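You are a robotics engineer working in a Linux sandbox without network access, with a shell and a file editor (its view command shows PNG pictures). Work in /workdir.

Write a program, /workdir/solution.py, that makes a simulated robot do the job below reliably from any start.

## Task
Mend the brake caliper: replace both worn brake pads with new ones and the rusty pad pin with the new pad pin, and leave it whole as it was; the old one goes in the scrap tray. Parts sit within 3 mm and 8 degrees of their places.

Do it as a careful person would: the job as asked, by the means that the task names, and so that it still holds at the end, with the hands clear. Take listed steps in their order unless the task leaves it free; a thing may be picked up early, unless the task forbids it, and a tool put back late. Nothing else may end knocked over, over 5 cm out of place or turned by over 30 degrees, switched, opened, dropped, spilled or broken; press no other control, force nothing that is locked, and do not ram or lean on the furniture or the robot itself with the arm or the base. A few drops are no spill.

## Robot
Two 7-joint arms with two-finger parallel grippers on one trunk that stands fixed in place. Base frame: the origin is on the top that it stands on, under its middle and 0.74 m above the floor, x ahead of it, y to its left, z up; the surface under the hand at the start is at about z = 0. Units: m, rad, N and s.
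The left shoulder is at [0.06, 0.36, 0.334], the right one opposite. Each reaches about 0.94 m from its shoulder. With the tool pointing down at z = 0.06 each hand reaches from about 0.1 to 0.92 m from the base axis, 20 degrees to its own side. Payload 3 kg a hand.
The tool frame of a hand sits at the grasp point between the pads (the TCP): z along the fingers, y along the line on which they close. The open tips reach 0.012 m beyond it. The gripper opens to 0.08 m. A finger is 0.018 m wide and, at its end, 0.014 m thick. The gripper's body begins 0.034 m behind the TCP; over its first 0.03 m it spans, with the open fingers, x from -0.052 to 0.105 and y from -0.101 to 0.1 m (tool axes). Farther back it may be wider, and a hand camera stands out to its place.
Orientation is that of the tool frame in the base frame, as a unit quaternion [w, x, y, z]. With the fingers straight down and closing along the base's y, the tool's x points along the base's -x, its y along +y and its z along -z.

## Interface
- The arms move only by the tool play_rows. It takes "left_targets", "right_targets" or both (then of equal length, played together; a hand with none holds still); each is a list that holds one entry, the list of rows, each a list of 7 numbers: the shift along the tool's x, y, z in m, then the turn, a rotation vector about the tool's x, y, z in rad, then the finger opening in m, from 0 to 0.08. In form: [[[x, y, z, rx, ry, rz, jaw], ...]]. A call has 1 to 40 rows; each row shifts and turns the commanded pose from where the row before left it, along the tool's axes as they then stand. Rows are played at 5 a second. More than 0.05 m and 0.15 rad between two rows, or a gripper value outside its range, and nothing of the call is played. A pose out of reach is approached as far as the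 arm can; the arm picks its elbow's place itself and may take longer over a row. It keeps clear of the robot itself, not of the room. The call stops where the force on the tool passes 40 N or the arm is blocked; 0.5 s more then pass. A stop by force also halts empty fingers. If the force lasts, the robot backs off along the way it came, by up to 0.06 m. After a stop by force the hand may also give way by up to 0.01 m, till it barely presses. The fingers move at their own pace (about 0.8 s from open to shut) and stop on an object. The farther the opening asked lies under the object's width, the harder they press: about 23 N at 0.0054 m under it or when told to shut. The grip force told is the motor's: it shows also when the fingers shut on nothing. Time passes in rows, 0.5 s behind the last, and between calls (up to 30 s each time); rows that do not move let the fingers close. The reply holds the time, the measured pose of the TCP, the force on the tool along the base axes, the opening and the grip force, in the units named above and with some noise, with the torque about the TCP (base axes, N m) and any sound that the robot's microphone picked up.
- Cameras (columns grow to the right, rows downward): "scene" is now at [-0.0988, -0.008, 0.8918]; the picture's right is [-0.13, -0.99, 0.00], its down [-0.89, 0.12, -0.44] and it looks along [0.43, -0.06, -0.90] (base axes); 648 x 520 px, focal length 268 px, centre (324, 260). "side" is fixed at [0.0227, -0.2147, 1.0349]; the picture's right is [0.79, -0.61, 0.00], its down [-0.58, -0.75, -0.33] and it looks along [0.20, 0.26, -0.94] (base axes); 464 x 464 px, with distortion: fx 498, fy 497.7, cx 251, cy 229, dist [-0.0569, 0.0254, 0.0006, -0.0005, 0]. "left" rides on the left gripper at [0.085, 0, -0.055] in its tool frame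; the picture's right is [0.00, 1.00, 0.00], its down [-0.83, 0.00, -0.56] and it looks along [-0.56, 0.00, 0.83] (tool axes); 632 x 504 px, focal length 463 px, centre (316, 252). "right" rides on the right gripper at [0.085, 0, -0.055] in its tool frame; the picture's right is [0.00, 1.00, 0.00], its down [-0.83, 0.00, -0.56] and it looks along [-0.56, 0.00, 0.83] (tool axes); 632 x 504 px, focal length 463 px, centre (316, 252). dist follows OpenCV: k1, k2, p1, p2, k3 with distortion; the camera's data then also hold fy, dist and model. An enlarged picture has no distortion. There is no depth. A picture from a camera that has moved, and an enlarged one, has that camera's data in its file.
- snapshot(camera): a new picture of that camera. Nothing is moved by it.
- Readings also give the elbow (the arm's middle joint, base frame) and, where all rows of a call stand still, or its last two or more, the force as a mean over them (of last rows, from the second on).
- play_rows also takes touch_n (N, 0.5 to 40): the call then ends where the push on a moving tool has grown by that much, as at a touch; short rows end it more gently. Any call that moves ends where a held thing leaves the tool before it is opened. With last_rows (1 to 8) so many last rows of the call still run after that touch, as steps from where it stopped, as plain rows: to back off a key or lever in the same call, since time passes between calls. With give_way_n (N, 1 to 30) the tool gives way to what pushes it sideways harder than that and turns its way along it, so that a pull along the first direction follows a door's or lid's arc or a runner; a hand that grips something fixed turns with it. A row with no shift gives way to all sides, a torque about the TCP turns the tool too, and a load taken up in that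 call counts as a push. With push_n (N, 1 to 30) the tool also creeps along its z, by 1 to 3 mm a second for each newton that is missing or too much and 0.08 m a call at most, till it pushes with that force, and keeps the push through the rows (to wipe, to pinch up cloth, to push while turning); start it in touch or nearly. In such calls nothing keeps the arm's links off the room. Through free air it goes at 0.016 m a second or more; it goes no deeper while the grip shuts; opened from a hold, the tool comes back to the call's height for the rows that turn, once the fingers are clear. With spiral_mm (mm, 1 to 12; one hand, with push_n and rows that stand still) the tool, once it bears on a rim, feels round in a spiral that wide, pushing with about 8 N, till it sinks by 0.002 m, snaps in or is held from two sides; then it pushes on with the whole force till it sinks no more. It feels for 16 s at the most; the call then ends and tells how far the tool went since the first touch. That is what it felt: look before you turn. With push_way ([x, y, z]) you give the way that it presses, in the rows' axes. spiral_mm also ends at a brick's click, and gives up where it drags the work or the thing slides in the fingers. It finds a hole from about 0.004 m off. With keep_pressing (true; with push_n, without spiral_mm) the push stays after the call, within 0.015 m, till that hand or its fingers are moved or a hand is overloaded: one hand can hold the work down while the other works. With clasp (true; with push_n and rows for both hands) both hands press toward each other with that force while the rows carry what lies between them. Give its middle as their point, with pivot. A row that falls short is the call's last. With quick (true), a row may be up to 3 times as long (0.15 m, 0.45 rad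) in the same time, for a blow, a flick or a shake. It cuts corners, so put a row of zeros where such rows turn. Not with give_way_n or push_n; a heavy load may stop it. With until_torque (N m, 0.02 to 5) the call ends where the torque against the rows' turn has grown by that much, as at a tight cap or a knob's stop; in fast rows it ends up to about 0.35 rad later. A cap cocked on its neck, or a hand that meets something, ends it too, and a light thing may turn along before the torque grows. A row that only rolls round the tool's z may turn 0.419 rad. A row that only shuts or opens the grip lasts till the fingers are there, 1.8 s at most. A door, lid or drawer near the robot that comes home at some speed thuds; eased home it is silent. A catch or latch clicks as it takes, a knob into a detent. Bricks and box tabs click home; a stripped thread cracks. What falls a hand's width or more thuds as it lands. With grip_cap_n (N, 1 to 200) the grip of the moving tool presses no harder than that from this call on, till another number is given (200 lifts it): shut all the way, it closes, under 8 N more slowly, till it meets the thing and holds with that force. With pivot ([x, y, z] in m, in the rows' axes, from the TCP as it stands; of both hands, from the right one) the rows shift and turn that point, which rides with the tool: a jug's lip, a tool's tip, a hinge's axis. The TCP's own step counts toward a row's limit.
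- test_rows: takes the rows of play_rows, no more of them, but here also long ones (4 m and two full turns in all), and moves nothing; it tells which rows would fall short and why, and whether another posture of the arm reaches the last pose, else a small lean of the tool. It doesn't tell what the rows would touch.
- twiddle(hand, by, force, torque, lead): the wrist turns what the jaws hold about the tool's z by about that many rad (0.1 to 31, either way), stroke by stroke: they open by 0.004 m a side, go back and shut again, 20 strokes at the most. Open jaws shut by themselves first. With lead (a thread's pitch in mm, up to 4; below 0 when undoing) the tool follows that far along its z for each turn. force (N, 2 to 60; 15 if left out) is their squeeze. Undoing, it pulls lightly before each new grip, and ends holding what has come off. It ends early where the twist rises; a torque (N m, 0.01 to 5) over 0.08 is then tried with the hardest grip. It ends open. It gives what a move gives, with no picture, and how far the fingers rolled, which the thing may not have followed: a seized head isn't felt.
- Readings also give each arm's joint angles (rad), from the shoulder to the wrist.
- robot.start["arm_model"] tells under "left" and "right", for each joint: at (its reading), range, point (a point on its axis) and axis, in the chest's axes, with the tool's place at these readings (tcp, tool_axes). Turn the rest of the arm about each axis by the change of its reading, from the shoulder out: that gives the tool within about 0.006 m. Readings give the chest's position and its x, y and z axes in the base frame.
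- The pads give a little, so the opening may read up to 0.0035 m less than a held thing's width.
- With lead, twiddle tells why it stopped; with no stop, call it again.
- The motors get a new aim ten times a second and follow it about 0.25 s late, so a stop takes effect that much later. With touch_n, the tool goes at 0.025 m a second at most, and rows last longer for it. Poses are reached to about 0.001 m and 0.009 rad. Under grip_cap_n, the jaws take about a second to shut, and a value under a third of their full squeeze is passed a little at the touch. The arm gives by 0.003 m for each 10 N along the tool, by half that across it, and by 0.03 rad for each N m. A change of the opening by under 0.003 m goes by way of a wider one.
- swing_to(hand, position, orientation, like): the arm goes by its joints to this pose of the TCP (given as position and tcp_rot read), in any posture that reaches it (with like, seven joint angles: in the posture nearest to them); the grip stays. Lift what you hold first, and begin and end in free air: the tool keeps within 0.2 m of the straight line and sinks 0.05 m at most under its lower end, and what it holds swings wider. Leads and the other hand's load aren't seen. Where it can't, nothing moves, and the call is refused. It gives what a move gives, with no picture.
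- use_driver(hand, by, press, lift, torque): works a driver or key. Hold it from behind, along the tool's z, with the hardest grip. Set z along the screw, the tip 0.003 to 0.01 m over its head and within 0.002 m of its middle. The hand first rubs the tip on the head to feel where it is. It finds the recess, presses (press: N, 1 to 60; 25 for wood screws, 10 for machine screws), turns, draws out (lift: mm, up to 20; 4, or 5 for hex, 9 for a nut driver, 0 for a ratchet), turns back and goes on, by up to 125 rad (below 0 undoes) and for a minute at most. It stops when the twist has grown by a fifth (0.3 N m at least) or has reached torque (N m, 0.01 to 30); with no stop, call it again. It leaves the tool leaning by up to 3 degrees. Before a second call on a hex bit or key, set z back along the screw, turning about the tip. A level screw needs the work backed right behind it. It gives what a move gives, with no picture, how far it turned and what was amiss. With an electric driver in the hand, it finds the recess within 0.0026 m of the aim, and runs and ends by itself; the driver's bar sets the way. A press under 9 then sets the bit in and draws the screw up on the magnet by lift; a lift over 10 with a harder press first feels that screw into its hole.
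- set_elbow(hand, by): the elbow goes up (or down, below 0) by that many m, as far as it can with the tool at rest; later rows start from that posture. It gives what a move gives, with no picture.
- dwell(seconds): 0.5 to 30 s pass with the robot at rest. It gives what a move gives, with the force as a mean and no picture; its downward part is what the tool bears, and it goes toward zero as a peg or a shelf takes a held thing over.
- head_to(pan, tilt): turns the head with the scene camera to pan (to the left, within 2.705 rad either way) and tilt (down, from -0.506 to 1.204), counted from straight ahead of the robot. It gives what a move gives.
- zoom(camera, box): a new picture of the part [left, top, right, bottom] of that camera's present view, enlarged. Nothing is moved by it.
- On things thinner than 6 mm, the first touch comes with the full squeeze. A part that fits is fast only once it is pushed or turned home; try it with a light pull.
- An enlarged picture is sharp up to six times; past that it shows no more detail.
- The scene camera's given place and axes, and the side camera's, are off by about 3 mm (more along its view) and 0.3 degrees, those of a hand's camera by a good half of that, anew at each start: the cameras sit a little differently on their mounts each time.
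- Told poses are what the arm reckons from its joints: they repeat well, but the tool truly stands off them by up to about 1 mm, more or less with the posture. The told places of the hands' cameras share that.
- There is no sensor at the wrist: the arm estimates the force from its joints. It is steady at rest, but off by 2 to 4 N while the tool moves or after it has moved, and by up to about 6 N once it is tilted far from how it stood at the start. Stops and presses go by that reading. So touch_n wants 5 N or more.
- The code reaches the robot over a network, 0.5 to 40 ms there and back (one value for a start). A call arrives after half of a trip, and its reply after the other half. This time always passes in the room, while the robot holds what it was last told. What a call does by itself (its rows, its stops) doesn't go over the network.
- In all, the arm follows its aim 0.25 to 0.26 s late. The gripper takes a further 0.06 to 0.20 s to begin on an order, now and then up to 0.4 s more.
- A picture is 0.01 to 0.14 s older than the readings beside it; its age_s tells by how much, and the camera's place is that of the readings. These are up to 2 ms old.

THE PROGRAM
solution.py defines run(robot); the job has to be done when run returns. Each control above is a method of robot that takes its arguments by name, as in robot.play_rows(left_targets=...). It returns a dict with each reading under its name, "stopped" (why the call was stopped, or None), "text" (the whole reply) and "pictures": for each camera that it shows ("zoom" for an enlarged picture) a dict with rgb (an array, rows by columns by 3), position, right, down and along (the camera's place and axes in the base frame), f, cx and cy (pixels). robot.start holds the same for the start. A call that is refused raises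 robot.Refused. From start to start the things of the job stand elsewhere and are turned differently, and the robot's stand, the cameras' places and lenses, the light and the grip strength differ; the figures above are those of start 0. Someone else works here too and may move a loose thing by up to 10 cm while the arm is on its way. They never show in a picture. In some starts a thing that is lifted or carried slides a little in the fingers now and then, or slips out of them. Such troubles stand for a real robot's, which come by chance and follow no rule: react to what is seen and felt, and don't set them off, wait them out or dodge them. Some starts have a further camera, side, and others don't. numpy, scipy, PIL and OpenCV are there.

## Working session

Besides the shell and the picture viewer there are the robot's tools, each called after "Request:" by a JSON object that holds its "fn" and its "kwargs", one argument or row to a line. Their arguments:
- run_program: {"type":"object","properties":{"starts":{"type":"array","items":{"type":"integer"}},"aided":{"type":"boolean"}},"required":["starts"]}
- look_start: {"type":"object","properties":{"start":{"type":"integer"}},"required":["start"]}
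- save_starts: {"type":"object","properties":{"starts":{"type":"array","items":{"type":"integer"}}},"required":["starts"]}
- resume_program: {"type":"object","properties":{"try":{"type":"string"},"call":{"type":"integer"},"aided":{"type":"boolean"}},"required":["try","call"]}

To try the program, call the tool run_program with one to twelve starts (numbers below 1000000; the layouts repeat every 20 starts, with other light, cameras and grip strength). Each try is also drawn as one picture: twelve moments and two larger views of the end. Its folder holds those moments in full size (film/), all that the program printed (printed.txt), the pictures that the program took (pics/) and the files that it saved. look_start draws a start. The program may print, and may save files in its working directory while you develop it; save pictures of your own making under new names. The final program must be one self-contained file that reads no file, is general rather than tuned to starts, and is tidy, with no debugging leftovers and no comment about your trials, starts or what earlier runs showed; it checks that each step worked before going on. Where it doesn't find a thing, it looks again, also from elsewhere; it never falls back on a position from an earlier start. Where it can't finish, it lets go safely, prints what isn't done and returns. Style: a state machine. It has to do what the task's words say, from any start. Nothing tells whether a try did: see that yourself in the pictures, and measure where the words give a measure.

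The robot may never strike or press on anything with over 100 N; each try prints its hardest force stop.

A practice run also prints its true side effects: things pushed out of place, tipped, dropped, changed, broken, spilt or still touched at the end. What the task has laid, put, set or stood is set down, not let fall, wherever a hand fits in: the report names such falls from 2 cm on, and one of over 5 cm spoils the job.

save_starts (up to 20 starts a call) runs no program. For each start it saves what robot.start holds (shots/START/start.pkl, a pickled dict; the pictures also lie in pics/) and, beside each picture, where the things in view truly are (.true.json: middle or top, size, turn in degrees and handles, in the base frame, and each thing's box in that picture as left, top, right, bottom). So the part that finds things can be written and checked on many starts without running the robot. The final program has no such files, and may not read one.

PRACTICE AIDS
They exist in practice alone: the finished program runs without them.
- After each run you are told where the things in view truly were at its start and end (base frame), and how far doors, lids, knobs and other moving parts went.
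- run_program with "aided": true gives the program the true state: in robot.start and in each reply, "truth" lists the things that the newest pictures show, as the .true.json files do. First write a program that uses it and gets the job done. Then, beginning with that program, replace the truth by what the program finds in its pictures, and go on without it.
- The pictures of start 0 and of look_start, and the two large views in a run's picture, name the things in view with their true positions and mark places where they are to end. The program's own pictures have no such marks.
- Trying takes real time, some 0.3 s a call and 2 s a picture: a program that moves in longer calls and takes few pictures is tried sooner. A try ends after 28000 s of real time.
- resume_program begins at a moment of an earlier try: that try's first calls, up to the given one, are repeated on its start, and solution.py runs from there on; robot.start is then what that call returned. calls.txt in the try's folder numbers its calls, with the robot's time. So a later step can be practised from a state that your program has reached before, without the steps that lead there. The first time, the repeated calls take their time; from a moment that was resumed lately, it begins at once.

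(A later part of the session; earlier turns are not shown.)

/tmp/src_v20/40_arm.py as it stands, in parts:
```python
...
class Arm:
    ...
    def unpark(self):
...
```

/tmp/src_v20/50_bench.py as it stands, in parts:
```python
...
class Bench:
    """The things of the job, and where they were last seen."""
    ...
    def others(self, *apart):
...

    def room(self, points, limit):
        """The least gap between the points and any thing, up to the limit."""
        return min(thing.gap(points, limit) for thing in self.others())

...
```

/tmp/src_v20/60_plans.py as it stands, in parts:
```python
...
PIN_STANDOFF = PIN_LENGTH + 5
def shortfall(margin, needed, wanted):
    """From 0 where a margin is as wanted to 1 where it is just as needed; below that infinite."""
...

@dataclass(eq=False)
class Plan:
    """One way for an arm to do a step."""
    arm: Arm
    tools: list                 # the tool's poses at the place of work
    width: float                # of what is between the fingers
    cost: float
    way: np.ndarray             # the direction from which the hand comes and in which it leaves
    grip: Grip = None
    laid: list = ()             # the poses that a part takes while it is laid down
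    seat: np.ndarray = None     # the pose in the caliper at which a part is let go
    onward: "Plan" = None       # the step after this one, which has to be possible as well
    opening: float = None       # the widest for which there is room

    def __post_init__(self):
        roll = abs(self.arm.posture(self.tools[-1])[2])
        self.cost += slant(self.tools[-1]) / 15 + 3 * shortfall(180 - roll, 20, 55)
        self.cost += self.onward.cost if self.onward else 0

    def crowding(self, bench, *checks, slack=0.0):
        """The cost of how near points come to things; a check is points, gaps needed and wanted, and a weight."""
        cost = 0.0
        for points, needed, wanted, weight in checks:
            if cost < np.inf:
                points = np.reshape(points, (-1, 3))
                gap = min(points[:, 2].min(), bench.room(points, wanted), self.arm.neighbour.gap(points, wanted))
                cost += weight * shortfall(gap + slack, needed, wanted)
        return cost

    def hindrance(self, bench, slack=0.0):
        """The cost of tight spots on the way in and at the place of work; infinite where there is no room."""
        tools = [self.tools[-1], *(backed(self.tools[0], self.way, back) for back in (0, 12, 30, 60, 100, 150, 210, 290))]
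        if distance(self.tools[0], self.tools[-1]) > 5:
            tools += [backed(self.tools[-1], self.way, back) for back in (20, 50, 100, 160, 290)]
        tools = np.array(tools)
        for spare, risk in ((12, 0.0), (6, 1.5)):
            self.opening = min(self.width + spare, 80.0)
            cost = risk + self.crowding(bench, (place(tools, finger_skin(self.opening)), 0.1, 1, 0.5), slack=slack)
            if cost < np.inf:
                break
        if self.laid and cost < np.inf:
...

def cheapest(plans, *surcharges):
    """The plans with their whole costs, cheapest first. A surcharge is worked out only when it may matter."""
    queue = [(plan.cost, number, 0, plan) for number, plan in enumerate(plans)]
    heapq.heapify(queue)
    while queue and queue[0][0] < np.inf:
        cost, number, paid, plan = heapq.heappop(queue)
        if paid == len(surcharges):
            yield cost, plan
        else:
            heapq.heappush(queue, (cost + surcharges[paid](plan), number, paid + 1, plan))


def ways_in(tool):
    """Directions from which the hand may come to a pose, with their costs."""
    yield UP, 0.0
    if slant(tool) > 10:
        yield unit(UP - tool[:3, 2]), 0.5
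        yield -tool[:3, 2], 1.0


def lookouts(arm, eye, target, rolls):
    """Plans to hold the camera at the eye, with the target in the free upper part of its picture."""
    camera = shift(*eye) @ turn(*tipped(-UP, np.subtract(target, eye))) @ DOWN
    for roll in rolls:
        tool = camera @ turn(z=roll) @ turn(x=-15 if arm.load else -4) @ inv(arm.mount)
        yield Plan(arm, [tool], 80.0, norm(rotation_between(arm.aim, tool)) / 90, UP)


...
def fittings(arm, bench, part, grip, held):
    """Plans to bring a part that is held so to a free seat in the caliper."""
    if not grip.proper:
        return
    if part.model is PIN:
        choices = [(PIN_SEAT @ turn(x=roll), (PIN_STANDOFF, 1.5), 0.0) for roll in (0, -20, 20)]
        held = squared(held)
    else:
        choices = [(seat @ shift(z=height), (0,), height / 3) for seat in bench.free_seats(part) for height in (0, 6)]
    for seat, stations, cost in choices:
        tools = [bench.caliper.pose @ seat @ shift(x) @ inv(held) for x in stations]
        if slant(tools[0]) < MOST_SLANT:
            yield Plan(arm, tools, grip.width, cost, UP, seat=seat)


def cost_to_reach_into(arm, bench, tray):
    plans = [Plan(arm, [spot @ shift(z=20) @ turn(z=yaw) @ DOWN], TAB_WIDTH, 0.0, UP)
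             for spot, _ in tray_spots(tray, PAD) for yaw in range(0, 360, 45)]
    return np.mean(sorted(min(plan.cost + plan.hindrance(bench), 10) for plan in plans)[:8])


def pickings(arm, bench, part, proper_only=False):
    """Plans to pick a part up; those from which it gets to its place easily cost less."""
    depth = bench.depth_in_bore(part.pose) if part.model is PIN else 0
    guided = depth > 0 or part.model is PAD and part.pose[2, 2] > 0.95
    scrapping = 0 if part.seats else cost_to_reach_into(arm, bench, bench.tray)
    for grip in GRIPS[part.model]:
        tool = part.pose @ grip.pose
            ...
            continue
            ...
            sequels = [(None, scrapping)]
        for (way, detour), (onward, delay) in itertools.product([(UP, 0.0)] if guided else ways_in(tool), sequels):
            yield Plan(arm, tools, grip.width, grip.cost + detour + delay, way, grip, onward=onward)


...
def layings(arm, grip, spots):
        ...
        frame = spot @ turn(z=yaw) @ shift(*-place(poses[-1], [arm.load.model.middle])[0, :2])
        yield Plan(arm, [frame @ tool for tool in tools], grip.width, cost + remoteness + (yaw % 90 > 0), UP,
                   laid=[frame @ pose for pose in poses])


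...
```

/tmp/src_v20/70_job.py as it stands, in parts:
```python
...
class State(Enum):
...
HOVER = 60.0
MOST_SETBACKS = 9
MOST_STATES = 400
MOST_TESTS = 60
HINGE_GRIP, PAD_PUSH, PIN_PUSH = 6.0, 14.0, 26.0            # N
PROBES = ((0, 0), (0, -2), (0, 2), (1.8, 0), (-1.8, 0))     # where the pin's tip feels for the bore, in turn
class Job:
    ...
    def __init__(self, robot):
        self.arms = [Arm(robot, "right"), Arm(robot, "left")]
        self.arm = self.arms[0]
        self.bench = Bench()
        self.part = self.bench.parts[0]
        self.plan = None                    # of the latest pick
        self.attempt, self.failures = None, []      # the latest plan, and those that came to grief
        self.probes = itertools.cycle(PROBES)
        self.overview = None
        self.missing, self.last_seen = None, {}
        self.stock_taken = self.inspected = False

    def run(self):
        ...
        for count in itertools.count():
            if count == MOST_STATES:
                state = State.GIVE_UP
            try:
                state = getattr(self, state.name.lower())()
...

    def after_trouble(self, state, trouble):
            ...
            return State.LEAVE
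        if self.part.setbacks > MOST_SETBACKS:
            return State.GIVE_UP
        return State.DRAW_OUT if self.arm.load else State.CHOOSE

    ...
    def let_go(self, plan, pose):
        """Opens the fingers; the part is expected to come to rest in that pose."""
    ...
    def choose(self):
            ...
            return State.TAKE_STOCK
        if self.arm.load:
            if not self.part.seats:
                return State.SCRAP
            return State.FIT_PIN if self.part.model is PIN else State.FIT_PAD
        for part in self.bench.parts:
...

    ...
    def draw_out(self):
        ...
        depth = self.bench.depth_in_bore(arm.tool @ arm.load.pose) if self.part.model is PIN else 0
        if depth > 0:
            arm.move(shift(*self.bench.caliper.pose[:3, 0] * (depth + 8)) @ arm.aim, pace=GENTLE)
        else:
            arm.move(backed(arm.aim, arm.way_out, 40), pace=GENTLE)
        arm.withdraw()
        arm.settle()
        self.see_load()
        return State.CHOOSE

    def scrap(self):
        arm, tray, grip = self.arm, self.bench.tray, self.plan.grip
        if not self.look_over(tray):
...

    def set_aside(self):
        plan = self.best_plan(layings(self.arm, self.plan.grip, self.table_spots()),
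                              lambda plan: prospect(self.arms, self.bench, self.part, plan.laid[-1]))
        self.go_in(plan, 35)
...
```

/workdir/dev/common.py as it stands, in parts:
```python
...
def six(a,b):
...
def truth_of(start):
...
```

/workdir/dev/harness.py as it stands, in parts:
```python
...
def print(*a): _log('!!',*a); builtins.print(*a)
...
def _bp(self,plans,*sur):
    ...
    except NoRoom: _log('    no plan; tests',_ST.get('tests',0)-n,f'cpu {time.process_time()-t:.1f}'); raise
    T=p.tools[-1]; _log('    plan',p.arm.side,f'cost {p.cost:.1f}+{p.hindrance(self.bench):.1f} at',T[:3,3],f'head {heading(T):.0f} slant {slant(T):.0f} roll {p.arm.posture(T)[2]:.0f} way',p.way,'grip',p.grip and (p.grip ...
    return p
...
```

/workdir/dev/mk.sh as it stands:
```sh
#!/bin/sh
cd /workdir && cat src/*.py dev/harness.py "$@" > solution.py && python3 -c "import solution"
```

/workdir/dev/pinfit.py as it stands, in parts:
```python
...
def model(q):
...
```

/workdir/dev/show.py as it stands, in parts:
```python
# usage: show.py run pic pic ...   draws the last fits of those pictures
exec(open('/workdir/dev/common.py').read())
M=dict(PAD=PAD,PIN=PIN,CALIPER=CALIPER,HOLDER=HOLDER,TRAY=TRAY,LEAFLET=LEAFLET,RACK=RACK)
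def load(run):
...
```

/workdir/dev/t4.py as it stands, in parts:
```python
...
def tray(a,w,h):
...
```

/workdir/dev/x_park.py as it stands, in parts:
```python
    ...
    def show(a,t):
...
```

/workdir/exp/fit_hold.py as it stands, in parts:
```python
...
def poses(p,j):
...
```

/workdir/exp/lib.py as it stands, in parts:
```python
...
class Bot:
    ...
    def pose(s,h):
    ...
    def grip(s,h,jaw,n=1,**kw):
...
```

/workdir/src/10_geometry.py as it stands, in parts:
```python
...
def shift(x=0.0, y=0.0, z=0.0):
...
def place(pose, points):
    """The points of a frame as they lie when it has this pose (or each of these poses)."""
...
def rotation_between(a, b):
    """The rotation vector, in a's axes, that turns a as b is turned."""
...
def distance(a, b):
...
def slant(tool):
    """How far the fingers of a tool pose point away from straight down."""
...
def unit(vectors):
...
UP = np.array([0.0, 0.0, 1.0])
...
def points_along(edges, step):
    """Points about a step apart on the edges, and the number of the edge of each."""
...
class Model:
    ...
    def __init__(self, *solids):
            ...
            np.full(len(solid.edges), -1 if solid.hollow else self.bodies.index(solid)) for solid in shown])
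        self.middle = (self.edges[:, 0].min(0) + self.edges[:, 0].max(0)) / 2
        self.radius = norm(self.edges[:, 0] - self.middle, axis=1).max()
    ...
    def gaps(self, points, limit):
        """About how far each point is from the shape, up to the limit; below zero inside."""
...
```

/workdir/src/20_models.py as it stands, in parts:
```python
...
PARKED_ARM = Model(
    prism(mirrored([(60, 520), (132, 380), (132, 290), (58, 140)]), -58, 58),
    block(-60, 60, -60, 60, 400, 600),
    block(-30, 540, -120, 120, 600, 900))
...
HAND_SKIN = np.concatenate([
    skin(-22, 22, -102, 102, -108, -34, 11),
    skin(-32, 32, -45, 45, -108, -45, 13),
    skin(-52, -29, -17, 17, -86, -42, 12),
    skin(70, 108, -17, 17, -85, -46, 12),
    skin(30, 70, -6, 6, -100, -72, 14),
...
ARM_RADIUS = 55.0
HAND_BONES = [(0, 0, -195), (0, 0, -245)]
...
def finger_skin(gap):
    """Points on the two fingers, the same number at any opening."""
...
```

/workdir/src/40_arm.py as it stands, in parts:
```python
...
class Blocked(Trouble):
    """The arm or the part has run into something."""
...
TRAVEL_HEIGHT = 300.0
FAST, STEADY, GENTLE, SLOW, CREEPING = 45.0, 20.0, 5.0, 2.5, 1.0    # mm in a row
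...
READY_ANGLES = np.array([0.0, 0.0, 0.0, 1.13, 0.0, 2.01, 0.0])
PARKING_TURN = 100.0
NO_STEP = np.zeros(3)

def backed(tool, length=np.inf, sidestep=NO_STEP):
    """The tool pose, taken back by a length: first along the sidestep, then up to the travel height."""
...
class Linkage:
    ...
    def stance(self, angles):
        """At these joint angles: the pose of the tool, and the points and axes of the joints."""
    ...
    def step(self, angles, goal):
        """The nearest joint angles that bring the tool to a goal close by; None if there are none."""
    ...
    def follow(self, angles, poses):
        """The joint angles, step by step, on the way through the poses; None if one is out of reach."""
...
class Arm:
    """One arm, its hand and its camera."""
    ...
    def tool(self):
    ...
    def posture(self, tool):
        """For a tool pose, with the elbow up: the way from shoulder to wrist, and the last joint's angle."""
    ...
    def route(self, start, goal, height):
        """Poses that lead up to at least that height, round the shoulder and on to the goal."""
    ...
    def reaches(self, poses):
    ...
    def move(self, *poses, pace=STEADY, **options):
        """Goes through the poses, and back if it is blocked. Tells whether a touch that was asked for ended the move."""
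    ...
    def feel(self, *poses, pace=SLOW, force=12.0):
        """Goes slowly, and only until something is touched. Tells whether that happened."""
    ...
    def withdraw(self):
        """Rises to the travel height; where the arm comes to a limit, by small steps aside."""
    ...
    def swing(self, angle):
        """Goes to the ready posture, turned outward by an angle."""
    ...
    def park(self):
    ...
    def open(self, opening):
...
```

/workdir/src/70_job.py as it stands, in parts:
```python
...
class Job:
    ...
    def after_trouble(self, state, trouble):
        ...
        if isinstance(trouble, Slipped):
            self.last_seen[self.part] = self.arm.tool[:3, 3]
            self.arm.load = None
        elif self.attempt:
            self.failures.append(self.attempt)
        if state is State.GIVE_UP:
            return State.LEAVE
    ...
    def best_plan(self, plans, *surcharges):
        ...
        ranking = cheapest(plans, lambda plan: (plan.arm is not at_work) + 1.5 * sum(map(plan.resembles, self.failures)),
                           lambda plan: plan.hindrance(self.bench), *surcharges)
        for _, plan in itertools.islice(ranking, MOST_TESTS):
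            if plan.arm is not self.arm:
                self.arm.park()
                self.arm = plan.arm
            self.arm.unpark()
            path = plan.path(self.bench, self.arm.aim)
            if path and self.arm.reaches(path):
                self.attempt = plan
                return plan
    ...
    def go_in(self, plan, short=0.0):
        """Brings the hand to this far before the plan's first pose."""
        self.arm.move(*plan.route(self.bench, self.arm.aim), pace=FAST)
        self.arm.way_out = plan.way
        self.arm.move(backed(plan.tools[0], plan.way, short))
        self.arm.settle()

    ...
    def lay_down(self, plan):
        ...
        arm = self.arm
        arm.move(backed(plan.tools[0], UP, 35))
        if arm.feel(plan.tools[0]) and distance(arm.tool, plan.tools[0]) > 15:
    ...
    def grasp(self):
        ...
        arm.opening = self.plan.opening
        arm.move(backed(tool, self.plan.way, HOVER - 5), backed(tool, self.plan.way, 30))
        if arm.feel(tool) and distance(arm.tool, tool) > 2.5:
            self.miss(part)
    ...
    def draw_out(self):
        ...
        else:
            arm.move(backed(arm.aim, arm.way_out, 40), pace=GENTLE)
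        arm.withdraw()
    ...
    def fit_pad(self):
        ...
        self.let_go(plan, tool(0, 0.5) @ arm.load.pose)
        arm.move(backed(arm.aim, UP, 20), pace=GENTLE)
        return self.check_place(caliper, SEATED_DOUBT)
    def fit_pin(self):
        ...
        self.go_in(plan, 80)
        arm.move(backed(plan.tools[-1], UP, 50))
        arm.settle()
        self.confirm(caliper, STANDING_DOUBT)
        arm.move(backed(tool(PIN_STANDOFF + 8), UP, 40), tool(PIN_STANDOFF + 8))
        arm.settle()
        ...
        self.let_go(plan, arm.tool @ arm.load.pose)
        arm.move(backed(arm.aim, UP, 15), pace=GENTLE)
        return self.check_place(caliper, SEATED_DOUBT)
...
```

```bash
cd /workdir && cat > /tmp/e2.py <<'EOF'
import sys; sys.path.insert(0,'/workdir/dev'); from sub import sub
p='/workdir/src/60_plans.py'
s=open(p).read()
a=s.index('@dataclass(eq=False)\nclass Plan:'); b=s.index('def cheapest(')
new='''@dataclass
class Route:
    poses: list
    afresh: bool                # it begins in the ready posture
    cost: float


@dataclass(eq=False)
class Plan:
    """One way for an arm to do a step."""
    arm: Arm
    tools: list                 # the tool's poses at the place of work
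    width: float                # of what is between the fingers
    cost: float
    sidestep: tuple = NO_STEP   # from there to where the hand comes down and rises
    grip: Grip = None
    lifted: Part = None         # the part that is picked up
    laid: list = ()             # the poses that a part takes while it is laid down
    seat: np.ndarray = None     # the pose in the caliper at which a part is let go
    onward: "Plan" = None       # the step after this one, which has to be possible as well
    opening: float = None       # the widest for which there is room
    route: Route = None

    def __post_init__(self):
        span, roll = self.arm.posture(self.tools[-1])
        self.cost += slant(self.tools[-1]) / 15 + 3 * shortfall(180 - abs(roll), 10, 55)
        self.cost += 8 * shortfall(norm(span), 130, 300) + 3 * shortfall(720 - norm(span), 5, 70)
        self.cost += self.onward.cost if self.onward else 0

    def way_in(self, far, near):
        """The poses from one distance before the place of work to another."""
        return [backed(self.tools[0], length, self.sidestep)
                for length in (far, np.clip(norm(self.sidestep), near, far), near)]

    def visit(self):
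        """The poses from the travel height to the place of work and back."""
        return [*self.way_in(np.inf, 0),
                *(backed(self.tools[-1], length, self.sidestep) for length in (0, norm(self.sidestep), np.inf))]

    def resembles(self, other):
        apart = np.abs(self.tools[0] - other.tools[0])
        return self.arm is other.arm and apart[:, :3].max() < 0.2 and apart.max() < 10

    def crowding(self, bench, *checks, slack=0.0):
        """The cost of how near points come to things; a check is points, gaps needed and wanted, and a weight."""
        cost = 0.0
        for points, needed, wanted, weight in checks:
            if cost < np.inf:
                points = np.reshape(points, (-1, 3))
                gap = min(points[:, 2].min(), bench.room(points, wanted), self.arm.neighbour.gap(points, wanted))
                cost += weight * shortfall(gap + slack, needed, wanted)
        return cost

    def hindrance(self, bench, slack=0.0):
        """The cost of tight spots for the hand on its way in and out; infinite where there is no room."""
        lengths = (0, 12, 30, 50, 75, 110, 160, 220, 290)
        tools = [self.tools[-1], *(backed(self.tools[0], length, self.sidestep) for length in lengths)]
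        if distance(self.tools[0], self.tools[-1]) > 5:
            tools += [backed(self.tools[-1], length) for length in lengths[2::2]]
        tools = np.array(tools)
        for spare, risk in ((12, 0.0), (6, 1.5)):
            self.opening = min(self.width + spare, 80.0)
            cost = risk + self.crowding(bench, (place(tools, finger_skin(self.opening)), 0.1, 1, 0.5), slack=slack)
            if cost < np.inf:
                break
        if self.laid and cost < np.inf:
            footprint = place(np.array(self.laid), self.arm.load.model.skin)
            footprint[..., 2] = footprint[..., 2].min() + 7
            cost += self.crowding(bench, (footprint, 2.5, 5, 2.5))
        if cost < np.inf:
            cost += self.crowding(bench, (place(tools, HAND_BONES), ARM_RADIUS, ARM_RADIUS + 10, 1),
                                  (place(tools, HAND_SKIN), 4, 20, 4), slack=2 * slack)
        if self.lifted and cost < np.inf:
            swept = place(tools[2:] @ inv(self.grip.pose), self.lifted.model.skin).reshape(-1, 3)
            cost += 3 * shortfall(bench.room(swept, 1, self.lifted), -4, -1)
        return cost + (self.onward.hindrance(bench, slack) if self.onward and cost < np.inf else 0)

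    def strain(self, bench, route):
        """The cost of how the whole arm moves on a route and at the place of work."""
        arm, tools = self.arm, np.array(route.poses[2:-2])
        if self.crowding(bench, (place(tools, finger_skin(80)), 30, 31, 1), (place(tools, HAND_SKIN), 10, 11, 1)) > 2:
            return np.inf
        history = arm.linkage.follow(READY_ANGLES if route.afresh else arm.angles, route.poses + self.visit())
        if history is None:
            return np.inf
        history = history[min(3, len(history) - 1):]
        leeway = np.abs(history[:, None] - arm.linkage.limits).min()
        bones = [arm.linkage.bones(angles) for angles in history]
        return 2 * shortfall(leeway, 0, 0.1) + self.crowding(bench, (bones, ARM_RADIUS, ARM_RADIUS + 30, 4))

    def rehearse(self, bench, afresh=False):
        """Chooses the route, from where the arm is or from the ready posture, and gives its cost."""
        starts = [(self.arm.ready, True)] + ([] if afresh or self.arm.parked else [(self.arm.aim, False)])
        routes = [Route([start, *self.arm.route(start, self.visit()[0], height)], fresh, 0.7 * fresh + height / 1000)
                  for start, fresh in starts for height in (TRAVEL_HEIGHT, 400, 500)]
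        cost, self.route = next(cheapest(routes, lambda route: self.strain(bench, route)), (np.inf, None))
        return cost + (self.onward.rehearse(bench, afresh=True) if self.onward and cost < np.inf else 0)


'''
open(p,'w').write(s[:a]+new+s[b:])
sub(p,
('''def ways_in(tool):
    """Directions from which the hand may come to a pose, with their costs."""
    yield UP, 0.0
    if slant(tool) > 10:
        yield unit(UP - tool[:3, 2]), 0.5
        yield -tool[:3, 2], 1.0
''','''def sidesteps(tool):
    """Steps by which a leaning hand may come in under something, with their costs."""
    yield NO_STEP, 0.0
    if slant(tool) > 10:
        back = -unit(tool[:3, 2] * (1, 1, 0))
        yield 30 * back + 30 * UP, 0.5
        yield 70 * back + 25 * UP, 1.0
'''),
('''norm(rotation_between(arm.aim, tool)) / 90, UP)''','''norm(rotation_between(arm.aim, tool)) / 90)'''),
('''grip.width, cost, UP, seat=seat)''','''grip.width, cost, seat=seat)'''),
('''TAB_WIDTH, 0.0, UP)''','''TAB_WIDTH, 0.0)'''),
('''        for (way, detour), (onward, delay) in itertools.product([(UP, 0.0)] if guided else ways_in(tool), sequels):
            yield Plan(arm, tools, grip.width, grip.cost + detour + delay, way, grip, onward=onward)
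''','''        for (step, detour), (onward, delay) in itertools.product([(NO_STEP, 0)] if guided else sidesteps(tool), sequels):
            yield Plan(arm, tools, grip.width, grip.cost + detour + delay, step, grip, None if guided else part,
                       onward=onward)
'''),
('''cost + remoteness + (yaw % 90 > 0), UP,
''','''cost + remoteness + (yaw % 90 > 0),
'''))
sub('/workdir/src/40_arm.py',('NO_STEP = np.zeros(3)','NO_STEP = (0.0, 0.0, 0.0)'))
sub('/workdir/src/10_geometry.py',('''        self.middle = (self''','''        self.skin, _ = points_along(self.edges, 6)
        self.middle = (self'''))
sub('/workdir/src/50_bench.py',('''    def room(self, points, limit):
        """The least gap between the points and any thing, up to the limit."""
        return min(thing.gap(points, limit) for thing in self.others())''','''    def room(self, points, limit, *apart):
        """The least gap between the points and the things, up to the limit."""
        return min(thing.gap(points, limit) for thing in self.others(*apart))'''))
sub('/workdir/src/70_job.py',
('''            self.last_seen[self.part] = self.arm.tool[:3, 3]
            self.arm.load = None
        elif self.attempt:
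            self.failures.append(self.attempt)
''','''            self.last_seen[self.part] = self.arm.tool[:3, 3]
        elif self.attempt:
            self.failures += [self.attempt] * (4 if isinstance(trouble, Blocked) else 1)
'''),
('''                           lambda plan: plan.hindrance(self.bench), *surcharges)
        for _, plan in itertools.islice(ranking, MOST_TESTS):
            if plan.arm is not self.arm:
                self.arm.park()
                self.arm = plan.arm
            self.arm.unpark()
            path = plan.path(self.bench, self.arm.aim)
            if path and self.arm.reaches(path):
''','''                           lambda plan: plan.hindrance(self.bench), lambda plan: plan.rehearse(self.bench), *surcharges)
        for _, plan in itertools.islice(ranking, MOST_TESTS):
            if plan.rehearse(self.bench) == np.inf:     # the arms may have moved since it was ranked
                continue
            if plan.arm is not self.arm:
                self.arm.park()
                self.arm = plan.arm
            if plan.route.afresh:
                self.arm.swing(0)
            if self.arm.reaches(plan.route.poses + plan.visit()):
'''),
('''        self.arm.move(*plan.route(self.bench, self.arm.aim), pace=FAST)
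        self.arm.way_out = plan.way
        self.arm.move(backed(plan.tools[0], plan.way, short))
''','''        self.arm.move(*plan.route.poses, pace=FAST)
        self.arm.exit = plan.way_in(np.inf, 0)[1] if any(plan.sidestep) else None
        self.arm.move(*plan.way_in(np.inf, short))
'''),
('backed(plan.tools[0], UP, 35)','backed(plan.tools[0], 35)'),
('''        arm.move(backed(tool, self.plan.way, HOVER - 5), backed(tool, self.plan.way, 30))
        if arm.feel(tool) and''','''        arm.move(*self.plan.way_in(HOVER - 5, 30))
        if arm.feel(tool) and'''),
('''            arm.move(backed(arm.aim, arm.way_out, 40), pace=GENTLE)''','''            arm.move(backed(arm.aim, 40) if arm.exit is None else arm.exit, pace=GENTLE)'''),
('backed(arm.aim, UP, 20)','backed(arm.aim, 20)'),
('backed(plan.tools[-1], UP, 50)','backed(plan.tools[-1], 50)'),
('backed(tool(PIN_STANDOFF + 8), UP, 40)','backed(tool(PIN_STANDOFF + 8), 40)'),
('backed(arm.aim, UP, 15)','backed(arm.aim, 15)'),
)
sub('/workdir/dev/harness.py',("""roll {p.arm.posture(T)[2]:.0f} way',p.way,""","""roll {p.arm.posture(T)[1]:.0f} strain {p.strain(self.bench,p.route):.1f} route {p.route.cost:.1f} step {norm(p.sidestep):.0f}',"""))
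EOF
python3 /tmp/e2.py; cat dev/t5.py
cat > dev/mc.py <<'EOF'
exec(open('/workdir/dev/show.py').read().split("if __name__")[0])
class R: start=pickle.load(open('/workdir/shots/0/start.pkl','rb'))
arms=[Arm(R,'right'),Arm(R,'left')]
for a in arms: a.aim=a.ready; a.parked=True
def bench_of(s,done=0):
    b=Bench(); t=truth_of(s)
    b.caliper.pose,b.holder.pose,b.tray.pose,b.obstacles[0].pose=t['caliper'],t['holder'],t['tray'],t['leaflet']
    b.obstacles[1].pose=shift(t['caliper'][0,3]+258,t['caliper'][1,3]+274)
    for k,p in enumerate(b.parts):
        p.pose=p.source.pose@p.berth if k>=done else (b.caliper.pose@p.seats[min(k-3,len(p.seats)-1)] if p.seats else None)
    return b
def best(b,plans,*more):
    return next(cheapest(plans,lambda p:p.hindrance(b),lambda p:p.rehearse(b),*more),(np.inf,None))
def desc(c,p): return 'NONE' if p is None else f'{p.arm.side[0]}{c:.1f}/s{slant(p.tools[0]):.0f}'+('+' if p.onward else '')+f'/k{p.strain(B,p.route):.1f}'*('B' in globals())
def why(b,p,label=''):
    tools=np.array([p.tools[-1], *(backed(p.tools[0], back, p.sidestep) for back in (0, 12, 30, 60, 100, 150, 210, 290))])
    def worst(pts,lim):
        pts=np.array(pts); n=pts.shape[1]; pts=pts.reshape(-1,3)
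        r=[(t.model.gaps(place(inv(t.pose),pts),lim),t.name) for t in b.others()]+[(pts[:,2],'    table'),(PARKED_ARM.gaps(place(inv(p.arm.neighbour.pose),pts),lim),'    neigh')]
        g,nm=min(r,key=lambda x:x[0].min()); i=g.argmin()
        return f'{g.min():.0f} {nm[4:12]}@{i//n}.{i%n} {pts[i].round()}'
    h=p.arm.linkage.follow(READY_ANGLES,[p.arm.ready]+p.arm.route(p.arm.ready,p.visit()[0],300)+p.visit())
    print(label,p.arm.side[0],f'c{p.cost:.1f} h{p.hindrance(b):.1f} slant {slant(p.tools[0]):.0f} z',p.tools[0][:3,2],f'roll {p.arm.posture(p.tools[0])[1]:.0f}','F',worst(place(tools,finger_skin(p.width+6)),5),'H',worst(place(tools,HAND_SKIN),20),'B',None if h is None else (worst([p.arm.linkage.bones(q) for q in h],90),np.abs(h[:,None]-p.arm.linkage.limits).min((0,1))))
def bench_at(d):
    b=Bench()
    for t,p in zip(b.things,d['bench']): t.pose=p
    return b
EOF
cat > dev/t5.py <<'EOF'
exec(open('/workdir/dev/mc.py').read())
for a in arms: print(six(a.ready,a.linkage.stance(READY_ANGLES)[0]))
for s in map(int,sys.argv[1:]):
    out=[]; t=time.time()
    for k in range(6):
        B=b=bench_of(s,k); out.append(desc(*best(b,[p for a in arms for p in pickings(a,b,b.parts[k])])))
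    print(s,*out,f'{time.time()-t:.0f}s',flush=True)
EOF
python3 dev/t5.py $(seq 0 19)
```

```text
exec(open('/workdir/dev/mc.py').read())
for s in map(int,sys.argv[1:]):
    o=[]
    for k in range(6):
        b=bench_of(s,k); part=b.parts[k]; t=time.process_time()
        c,p=best(b,[p for a in arms for p in pickings(a,b,part)])
        o.append(desc(c,p)+(f'w{p.width:.0f}' if p else '')+f'({time.process_time()-t:.0f}s)')
    print(s,*o)
[-2.85 -0.09 -1.61 -0.   -0.09  0.01]
[-2.8  -0.11 -1.56 -0.   -0.09  0.01]
0 l4.5/s0/k0.0 r2.0/s0/k0.0 r1.3/s0/k0.0 l2.0/s0+/k0.0 l2.8/s0+/k0.6 l7.8/s15+/k1.2 9s
1 l1.0/s0/k0.0 l1.0/s0/k0.0 l1.0/s0/k0.0 l2.0/s0+/k0.0 l21.1/s0/k2.0 l6.6/s15+/k2.5 13s
2 r3.2/s0/k0.0 r1.0/s0/k0.0 r1.0/s0/k0.0 l2.0/s0+/k0.0 l7.5/s15+/k0.0 l3.5/s0+/k1.5 10s
3 r2.3/s0/k0.0 r1.0/s0/k0.0 r1.0/s0/k0.0 l3.2/s0+/k0.0 r6.0/s0+/k0.2 l4.7/s15+/k0.7 11s
4 l3.7/s0/k0.0 r1.0/s0/k0.0 r1.0/s0/k0.0 l2.5/s0+/k0.5 l6.9/s0+/k2.0 l3.1/s0+/k1.1 9s
5 l2.0/s0/k0.0 r1.0/s0/k0.0 r1.0/s0/k0.0 l2.0/s0+/k0.0 r3.9/s0+/k0.0 l3.4/s0+/k1.4 8s
6 l1.0/s0/k0.0 l1.0/s0/k0.0 l1.0/s0/k0.0 l2.5/s0+/k0.0 l4.1/s0+/k0.6 l7.9/s15+/k3.1 11s
7 l1.0/s0/k0.0 l1.0/s0/k0.0 l1.0/s0/k0.0 l2.0/s0+/k0.0 l3.2/s0+/k0.6 l7.4/s15+/k3.0 11s
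8 l1.2/s0/k0.0 r1.0/s0/k0.0 r1.0/s0/k0.0 l2.0/s0+/k0.0 r4.9/s0+/k0.0 l4.8/s15+/k0.9 10s
9 r2.0/s0/k0.0 r1.0/s0/k0.0 r1.0/s0/k0.0 l2.0/s0+/k0.0 r6.0/s0+/k0.0 l2.2/s0+/k0.2 7s
10 l3.9/s0/k0.0 r1.0/s0/k0.0 r1.0/s0/k0.0 l2.0/s0+/k0.0 l6.6/s15+/k0.0 l2.7/s0+/k0.7 8s
11 r2.0/s0/k0.0 r1.0/s0/k0.0 r1.0/s0/k0.0 l5.9/s0+/k0.0 r7.3/s0+/k0.0 l22.6/s30/k0.4 22s
12 r2.0/s0/k0.0 r1.0/s0/k0.0 r1.0/s0/k0.0 l2.0/s0+/k0.0 r5.2/s15+/k0.0 l2.8/s0+/k0.8 8s
13 l1.3/s0/k0.0 r1.0/s0/k0.0 r1.0/s0/k0.0 l2.6/s0+/k0.0 l3.6/s0+/k0.6 l3.8/s0+/k1.8 8s
14 r2.0/s0/k0.0 r1.0/s0/k0.0 r1.0/s0/k0.0 r7.2/s15+/k0.0 r4.3/s0+/k0.0 l20.7/s15/k1.6 21s
15 r3.9/s15/k0.0 r1.0/s0/k0.0 r1.0/s0/k0.0 l3.6/s0+/k0.0 l7.0/s0+/k2.6 l4.0/s15+/k0.0 9s
16 l4.2/s0/k0.0 r1.0/s0/k0.0 r1.0/s0/k0.0 l2.0/s0+/k0.0 r4.6/s0+/k0.0 l4.0/s15+/k0.0 8s
17 r3.9/s15/k0.0 r1.0/s0/k0.0 r1.0/s0/k0.0 l3.8/s0+/k0.0 l6.9/s0+/k2.0 l4.0/s15+/k0.0 9s
18 r3.9/s15/k0.0 r1.0/s0/k0.0 r1.0/s0/k0.0 l2.0/s0+/k0.0 r8.2/s15+/k0.0 l2.0/s0+/k0.0 8s
19 r2.0/s0/k0.0 r1.0/s0/k0.0 r1.0/s0/k0.0 r2.0/s0+/k0.0 r3.5/s0+/k0.0 l4.0/s15+/k0.0 9s
```

```bash
cd /workdir && cat > dev/t7.py <<'EOF'
exec(open('/workdir/dev/mc.py').read())
for s,k in ((6,5),(7,5),(1,5),(1,4),(15,4),(4,4),(13,5),(0,0),(14,5)):
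    B=b=bench_of(s,k); c,p=best(b,[p for a in arms for p in pickings(a,b,b.parts[k])]); why(b,p,f'{s},{k}')
EOF
python3 dev/t7.py
```

```text
6,5 l c1.5 h1.3 slant 15 z [-0.25 -0.05 -0.97] roll 24 F -0 holder o@0.0 [ 285. -270.   20.] H 16 holder o@0.159 [ 389. -275.   40.] B ('62 caliper@23.3 [ 301. -181.  238.]', array([2.06, 0.84, 2.31, 1.05, 2.73, 1.12, 2.08]))
7,5 l c1.0 h1.4 slant 15 z [-0.23 -0.11 -0.97] roll 36 F -0 holder o@0.0 [ 304. -284.   20.] H 14 neigh@7.271 [ 216. -320.  303.] B ('63 caliper@23.3 [ 315. -186.  233.]', array([2.06, 0.8 , 2.31, 1.05, 2.74, 1.12, 1.99]))
1,5 l c1.0 h1.1 slant 15 z [-0.24 -0.08 -0.97] roll 36 F -0 holder o@0.0 [ 132. -218.   20.] H 16 robot@0.7 [  50. -274.   93.] B ('66 caliper@23.3 [ 163. -120.  230.]', array([1.96, 1.03, 2.11, 0.92, 2.63, 1.  , 1.92]))
1,4 l c18.1 h0.0 slant 0 z [-0.  0. -1.] roll 142 F 3 second n@0.4 [ 162. -154.   66.] H 20 robot@0.0 [ 224. -246.  185.] B ('90 robot@0.0 [ 56. 360. 650.]', array([2.14, 1.24, 1.93, 0.75, 2.31, 1.1 , 0.  ]))
15,4 l c2.4 h0.1 slant 0 z [-0.  0. -1.] roll -161 F 3 second n@0.4 [ 200. -106.   62.] H 20 caliper@0.668 [238. -52. 159.] B ('81 first ne@22.3 [203. -14. 280.]', array([1.94, 1.38, 2.43, 0.59, 2.61, 0.97, 0.  ]))
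4,4 l c2.9 h0.0 slant 0 z [-0.  0. -1.] roll 169 F 3 second n@0.120 [ 308. -222.   61.] H 20 robot@0.0 [ 394. -252.  181.] B ('90 robot@0.0 [ 56. 360. 650.]', array([1.28, 1.1 , 2.3 , 1.05, 2.55, 1.12, 0.  ]))
13,5 l c0.0 h0.0 slant 0 z [ 0.  0. -1.] roll 46 F 2 holder o@0.72 [ 280. -230.   22.] H 20 robot@0.0 [ 204. -289.  142.] B ('71 caliper@22.3 [ 284. -143.  241.]', array([2.05, 0.96, 2.26, 1.05, 2.38, 1.12, 1.76]))
0,0 l c3.5 h0.0 slant 0 z [ 0. -0. -1.] roll 9 F 1 caliper@1.16 [238. -65. 182.] H 20 robot@0.0 [ 110. -113.  297.] B ('90 robot@0.0 [ 56. 360. 650.]', array([2.23, 1.41, 2.2 , 0.52, 2.7 , 1.12, 2.08]))
14,5 l c17.0 h1.2 slant 15 z [-0.24  0.1  -0.97] roll -98 F 3 new pin@0.0 [114. -62.  21.] H 15 robot@0.687 [ 83. -30.  88.] B ('73 robot@20.4 [ 68. -11. 265.]', array([1.88, 1.27, 2.45, 0.41, 2.5 , 0.97, 1.18]))
```

```bash
cd /workdir && cat > /tmp/e3.py <<'EOF'
import sys; sys.path.insert(0,'/workdir/dev'); from sub import sub
sub('/workdir/src/60_plans.py',('return 2 * shortfall(leeway, 0, 0.1)','return 4 * shortfall(leeway, 0, 0.1)'))
sub('/workdir/src/70_job.py',
('''        if depth > 0:
            arm.move(shift(*self.bench.caliper.pose[:3, 0] * (depth + 8)) @ arm.aim, pace=GENTLE)
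        else:
            arm.move(backed(arm.aim, 40) if arm.exit is None else arm.exit, pace=GENTLE)
        arm.withdraw()
''','''        if depth > 0:
            clear = shift(*self.bench.caliper.pose[:3, 0] * (depth + 8)) @ arm.aim
        else:
            clear = backed(arm.aim, 40) if arm.exit is None else arm.exit
        start = arm.aim
        if arm.feel(clear, pace=GENTLE, force=MOST_PULL):
            arm.move(start, pace=GENTLE)
            self.let_go(self.plan, arm.tool @ arm.load.pose)
            raise Blocked("it does not come free")
        arm.withdraw()
'''),
('''HINGE_GRIP, PAD_PUSH, PIN_PUSH = 6.0, 14.0, 26.0            # N''','''HINGE_GRIP, PAD_PUSH, PIN_PUSH, MOST_PULL = 6.0, 14.0, 26.0, 30.0   # N'''),
('''    def set_aside(self):
''','''    def set_aside(self):
        self.part.setbacks += 1
'''),
('''        if self.arm.load:
            self.set_aside()
        return State.LEAVE
''','''        arm = self.arm
        with contextlib.suppress(Trouble):
            if arm.load:
                self.set_aside()
        if arm.load:
            arm.feel(shift(z=-arm.aim[2, 3]) @ arm.aim, pace=GENTLE)
            arm.open(self.plan.opening)
        return State.LEAVE
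'''),
('''            if count == MOST_STATES:
                state = State.GIVE_UP
''','''            if (count > MOST_STATES or self.part.setbacks > MOST_SETBACKS) and state is not State.LEAVE:
                state = State.GIVE_UP
'''),
('''        if self.part.setbacks > MOST_SETBACKS:
            return State.GIVE_UP
''',''),
('MOST_SETBACKS = 9','MOST_SETBACKS = 12'),
)
EOF
python3 /tmp/e3.py; grep -h "DRAW_OUT the rusty" -A2 runs/016_start*/log.txt | head; dev/mk.sh
```

```text
[42s call 37] DRAW_OUT the rusty pin
       l 45.3 {} p [ 211.6 -126.6  188.5] F [-0.3 -0.5  1.8] gap 10.8 22.9 ['heard: pop']
    see_load [   9.9    0.1   -8.    -0.    -0.  -179.7] PIN -> True w 0.71 m 0.72 v 0.85 pic [13] d [ 0.2 -0.2 -0.3 -0.   0.5  0.3] at [ 215.3 -117.5  292.1] cpu 0.1
--
[47s call 37] DRAW_OUT the rusty pin
       l 49.7 {} p [ 260.6 -176.3  188.4] F [ 1.8 -1.5  0.8] gap 10.5 35.8 ['heard: pop']
    see_load [  9.9  -0.   -8.    0.    0.  180. ] PIN -> True w 0.76 m 0.78 v 0.84 pic [13] d [ 0.3 -0.4 -0.4  0.   0.5 -0.1] at [ 263.3 -166.8  292.3] cpu 0.1
--
[39s call 36] DRAW_OUT the rusty pin
       r 41.6 {} p [ 261.5 -125.1  189.7] F [-0.6  1.3 -0.2] gap 10.4 44.9 ['heard: pop']
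```

Request:
{"fn": "run_program", "kwargs": {
  "starts": [1,4,5,9,10,11],
  "aided": true
}}

```text
start 1: the program ran to its end; ended at 1268 s after 934 calls; force stops 0; side effects: none; picture: runs/022_start1/film.png
truly, at the start (base frame, m): new brake pad middle [0.185, -0.202, 0.044], turned -71.0 degrees; new brake pad middle [0.169, -0.154, 0.044], turned -71.0 degrees; new pad pin middle [0.118, -0.199, 0.027], turned 54.0 degrees; worn brake pad middle [0.283, -0.097, 0.168], turned -105.0 degrees; worn brake pad middle [0.287, -0.083, 0.168], turned 75.0 degrees; rusty pad pin middle [0.283, -0.096, 0.181], turned -105.0 degrees; scrap tray top [0.319, 0.064, 0.004], turned -88.0 degrees; brake leaflet middle [0.566, -0.204, 0.133], turned -102.0 degrees; scrap tray middle [0.319, 0.064, 0.015], turned -88.0 degrees
truly, at the end (base frame, m): new brake pad middle [0.287, -0.084, 0.168], turned 75.0 degrees; new brake pad middle [0.331, -0.301, 0.005], turned 1.0 degrees; new pad pin middle [0.118, -0.199, 0.027], turned 47.0 degrees; worn brake pad middle [0.358, 0.04, 0.009], turned 91.0 degrees; worn brake pad middle [0.282, 0.064, 0.009], turned 92.0 degrees; rusty pad pin middle [0.319, 0.1, 0.009], turned -38.0 degrees; scrap tray top [0.319, 0.064, 0.004], turned -88.0 degrees
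FIT_PAD, the first new pad: the left arm cannot swing: it found no way there; nothing moved
APPROACH, the second new pad: it does not lie as it seemed to
GRASP, the second new pad: the fingers did not close on it as they should
APPROACH, the second new pad: it does not lie as it seemed to
Not done: the second new pad is not in its seat; the new pin is not in its seat.

start 4: the program ran to its end; ended at 359 s after 320 calls; force stops 0; side effects: none; picture: runs/022_start4/film.png
truly, at the start (base frame, m): new brake pad middle [0.269, -0.255, 0.044], turned -124.0 degrees; new brake pad middle [0.297, -0.213, 0.044], turned -124.0 degrees; new pad pin middle [0.23, -0.2, 0.027], turned 1.0 degrees; worn brake pad middle [0.283, -0.047, 0.168], turned -105.0 degrees; worn brake pad middle [0.287, -0.033, 0.168], turned 75.0 degrees; rusty pad pin middle [0.283, -0.046, 0.181], turned -105.0 degrees; scrap tray top [0.234, 0.148, 0.004], turned -74.0 degrees; brake leaflet middle [0.496, -0.126, 0.133], turned -92.0 degrees
truly, at the end (base frame, m): new brake pad middle [0.283, -0.046, 0.168], turned -105.0 degrees; new brake pad middle [0.287, -0.033, 0.168], turned 75.0 degrees; new pad pin middle [0.283, -0.046, 0.181], turned -136.0 degrees; worn brake pad middle [0.276, 0.135, 0.009], turned 12.0 degrees; worn brake pad middle [0.203, 0.113, 0.009], turned 132.0 degrees; rusty pad pin middle [0.225, 0.181, 0.009], turned 167.0 degrees; scrap tray top [0.234, 0.148, 0.004], turned -74.0 degrees
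Done: the new pads and the new pin are in the caliper, the old ones in the scrap tray.

start 5: the program ran to its end; ended at 400 s after 323 calls; force stops 0; side effects: none; picture: runs/022_start5/film.png
truly, at the start (base frame, m): new brake pad middle [0.351, -0.189, 0.044], turned -100.0 degrees; new brake pad middle [0.359, -0.14, 0.044], turned -100.0 degrees; new pad pin middle [0.293, -0.155, 0.027], turned 26.0 degrees; worn brake pad middle [0.233, 0.003, 0.168], turned -105.0 degrees; worn brake pad middle [0.237, 0.017, 0.168], turned 75.0 degrees; rusty pad pin middle [0.233, 0.004, 0.181], turned -105.0 degrees; scrap tray top [0.296, 0.157, 0.004], turned -101.0 degrees; brake leaflet middle [0.565, -0.014, 0.133], turned -85.0 degrees
truly, at the end (base frame, m): new brake pad middle [0.234, 0.004, 0.168], turned -105.0 degrees; new brake pad middle [0.236, 0.017, 0.168], turned 75.0 degrees; new pad pin middle [0.233, 0.004, 0.181], turned -35.0 degrees; worn brake pad middle [0.26, 0.188, 0.009], turned -65.0 degrees; worn brake pad middle [0.301, 0.18, 0.011], turned -11.0 degrees; rusty pad pin middle [0.333, 0.149, 0.009], turned -3.0 degrees; scrap tray top [0.296, 0.157, 0.004], turned -101.0 degrees
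SCRAP, the rusty pin: the left arm was stopped: stopped in row 8 (left hand): the arm was blocked (forearm on something outside); the commanded pose is now the measured one
Done: the new pads and the new pin are in the caliper, the old ones in the scrap tray.

start 9: the program ran to its end; ended at 714 s after 542 calls; force stops 0; side effects: none; picture: runs/022_start9/film.png
truly, at the start (base frame, m): new brake pad middle [0.215, -0.123, 0.044], turned -105.0 degrees; new brake pad middle [0.228, -0.075, 0.044], turned -105.0 degrees; new pad pin middle [0.16, -0.084, 0.027], turned 26.0 degrees; worn brake pad middle [0.283, 0.053, 0.168], turned -105.0 degrees; worn brake pad middle [0.287, 0.067, 0.168], turned 75.0 degrees; rusty pad pin middle [0.283, 0.054, 0.181], turned -105.0 degrees; scrap tray top [0.166, 0.194, 0.004], turned -72.0 degrees; brake leaflet middle [0.531, -0.029, 0.133], turned -103.0 degrees
truly, at the end (base frame, m): new brake pad middle [0.283, 0.054, 0.168], turned -105.0 degrees; new brake pad middle [0.286, 0.066, 0.168], turned 75.0 degrees; new pad pin middle [0.283, 0.054, 0.181], turned -39.0 degrees; worn brake pad middle [0.154, 0.227, 0.009], turned -91.0 degrees; worn brake pad middle [0.207, 0.184, 0.009], turned -40.0 degrees; rusty pad pin middle [0.131, 0.183, 0.009], turned -154.0 degrees; scrap tray top [0.166, 0.194, 0.004], turned -72.0 degrees
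GRASP, the second worn pad: the fingers met something on their way to it
Done: the new pads and the new pin are in the caliper, the old ones in the scrap tray.

start 10: the program ran to its end; ended at 700 s after 478 calls; force stops 0; side effects: none; picture: runs/022_start10/film.png
truly, at the start (base frame, m): new brake pad middle [0.312, -0.253, 0.044], turned -111.0 degrees; new brake pad middle [0.329, -0.207, 0.044], turned -111.0 degrees; new pad pin middle [0.261, -0.209, 0.027], turned 15.0 degrees; worn brake pad middle [0.283, -0.047, 0.168], turned -105.0 degrees; worn brake pad middle [0.287, -0.033, 0.168], turned 75.0 degrees; rusty pad pin middle [0.283, -0.046, 0.181], turned -105.0 degrees; scrap tray top [0.237, 0.166, 0.004], turned -114.0 degrees; pad holder middle [0.297, -0.221, 0.014], turned -111.0 degrees; brake leaflet middle [0.599, -0.121, 0.133], turned -87.0 degrees
truly, at the end (base frame, m): new brake pad middle [0.283, -0.046, 0.168], turned -105.0 degrees; new brake pad middle [0.199, -0.247, 0.009], turned -176.0 degrees; new pad pin middle [0.256, -0.222, 0.025], turned -26.0 degrees; worn brake pad middle [0.263, 0.13, 0.009], turned 66.0 degrees; worn brake pad middle [0.194, 0.159, 0.009], turned 150.0 degrees; rusty pad pin middle [0.25, 0.196, 0.009], turned 76.0 degrees; scrap tray top [0.237, 0.166, 0.004], turned -114.0 degrees
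DRAW_OUT, the second worn pad: it slipped out of the fingers
FIT_PAD, the second new pad: it slipped out of the fingers
APPROACH, the second new pad: no hand has room for it
APPROACH, the second new pad: no hand has room for it
APPROACH, the second new pad: no hand has room for it
APPROACH, the second new pad: no hand has room for it
APPROACH, the second new pad: no hand has room for it
APPROACH, the second new pad: no hand has room for it
APPROACH, the second new pad: no hand has room for it
APPROACH, the second new pad: no hand has room for it
APPROACH, the second new pad: no hand has room for it
APPROACH, the second new pad: no hand has room for it
APPROACH, the second new pad: no hand has room for it
APPROACH, the second new pad: no hand has room for it
Not done: the second new pad is not in its seat; the new pin is not in its seat.

start 11: the program ran to its end; ended at 189 s after 151 calls; force stops 0; side effects: brake old was dropped, not set down; picture: runs/022_start11/film.png
truly, at the start (base frame, m): new brake pad middle [0.168, -0.064, 0.044], turned -105.0 degrees; new brake pad middle [0.181, -0.016, 0.044], turned -105.0 degrees; new pad pin middle [0.114, -0.026, 0.027], turned 21.0 degrees; worn brake pad middle [0.283, 0.053, 0.168], turned -105.0 degrees; worn brake pad middle [0.287, 0.067, 0.168], turned 75.0 degrees; rusty pad pin middle [0.283, 0.054, 0.181], turned -105.0 degrees; scrap tray top [0.192, 0.198, 0.004], turned -70.0 degrees; brake leaflet middle [0.481, -0.048, 0.133], turned -96.0 degrees
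truly, at the end (base frame, m): new brake pad middle [0.168, -0.064, 0.044], turned -105.0 degrees; new brake pad middle [0.181, -0.016, 0.044], turned -105.0 degrees; new pad pin middle [0.114, -0.026, 0.027], turned 21.0 degrees; worn brake pad middle [0.548, -0.225, 0.008], turned -9.0 degrees; worn brake pad middle [0.287, 0.067, 0.168], turned 75.0 degrees; rusty pad pin middle [0.189, 0.198, 0.009], turned -23.0 degrees; scrap tray top [0.192, 0.198, 0.004], turned -70.0 degrees
SCRAP, the first worn pad: it slipped out of the fingers
APPROACH, the first worn pad: no hand has room for it
APPROACH, the first worn pad: no hand has room for it
APPROACH, the first worn pad: no hand has room for it
APPROACH, the first worn pad: no hand has room for it
APPROACH, the first worn pad: no hand has room for it
APPROACH, the first worn pad: no hand has room for it
APPROACH, the first worn pad: no hand has room for it
APPROACH, the first worn pad: no hand has room for it
APPROACH, the first worn pad: no hand has room for it
APPROACH, the first worn pad: no hand has room for it
APPROACH, the first worn pad: no hand has room for it
APPROACH, the first worn pad: no hand has room for it
Not done: the first worn pad is not in the scrap tray; the second worn pad is not in the scrap tray; the first new pad is not in its seat; the second new pad is not in its seat; the new pin is not in its seat.
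```

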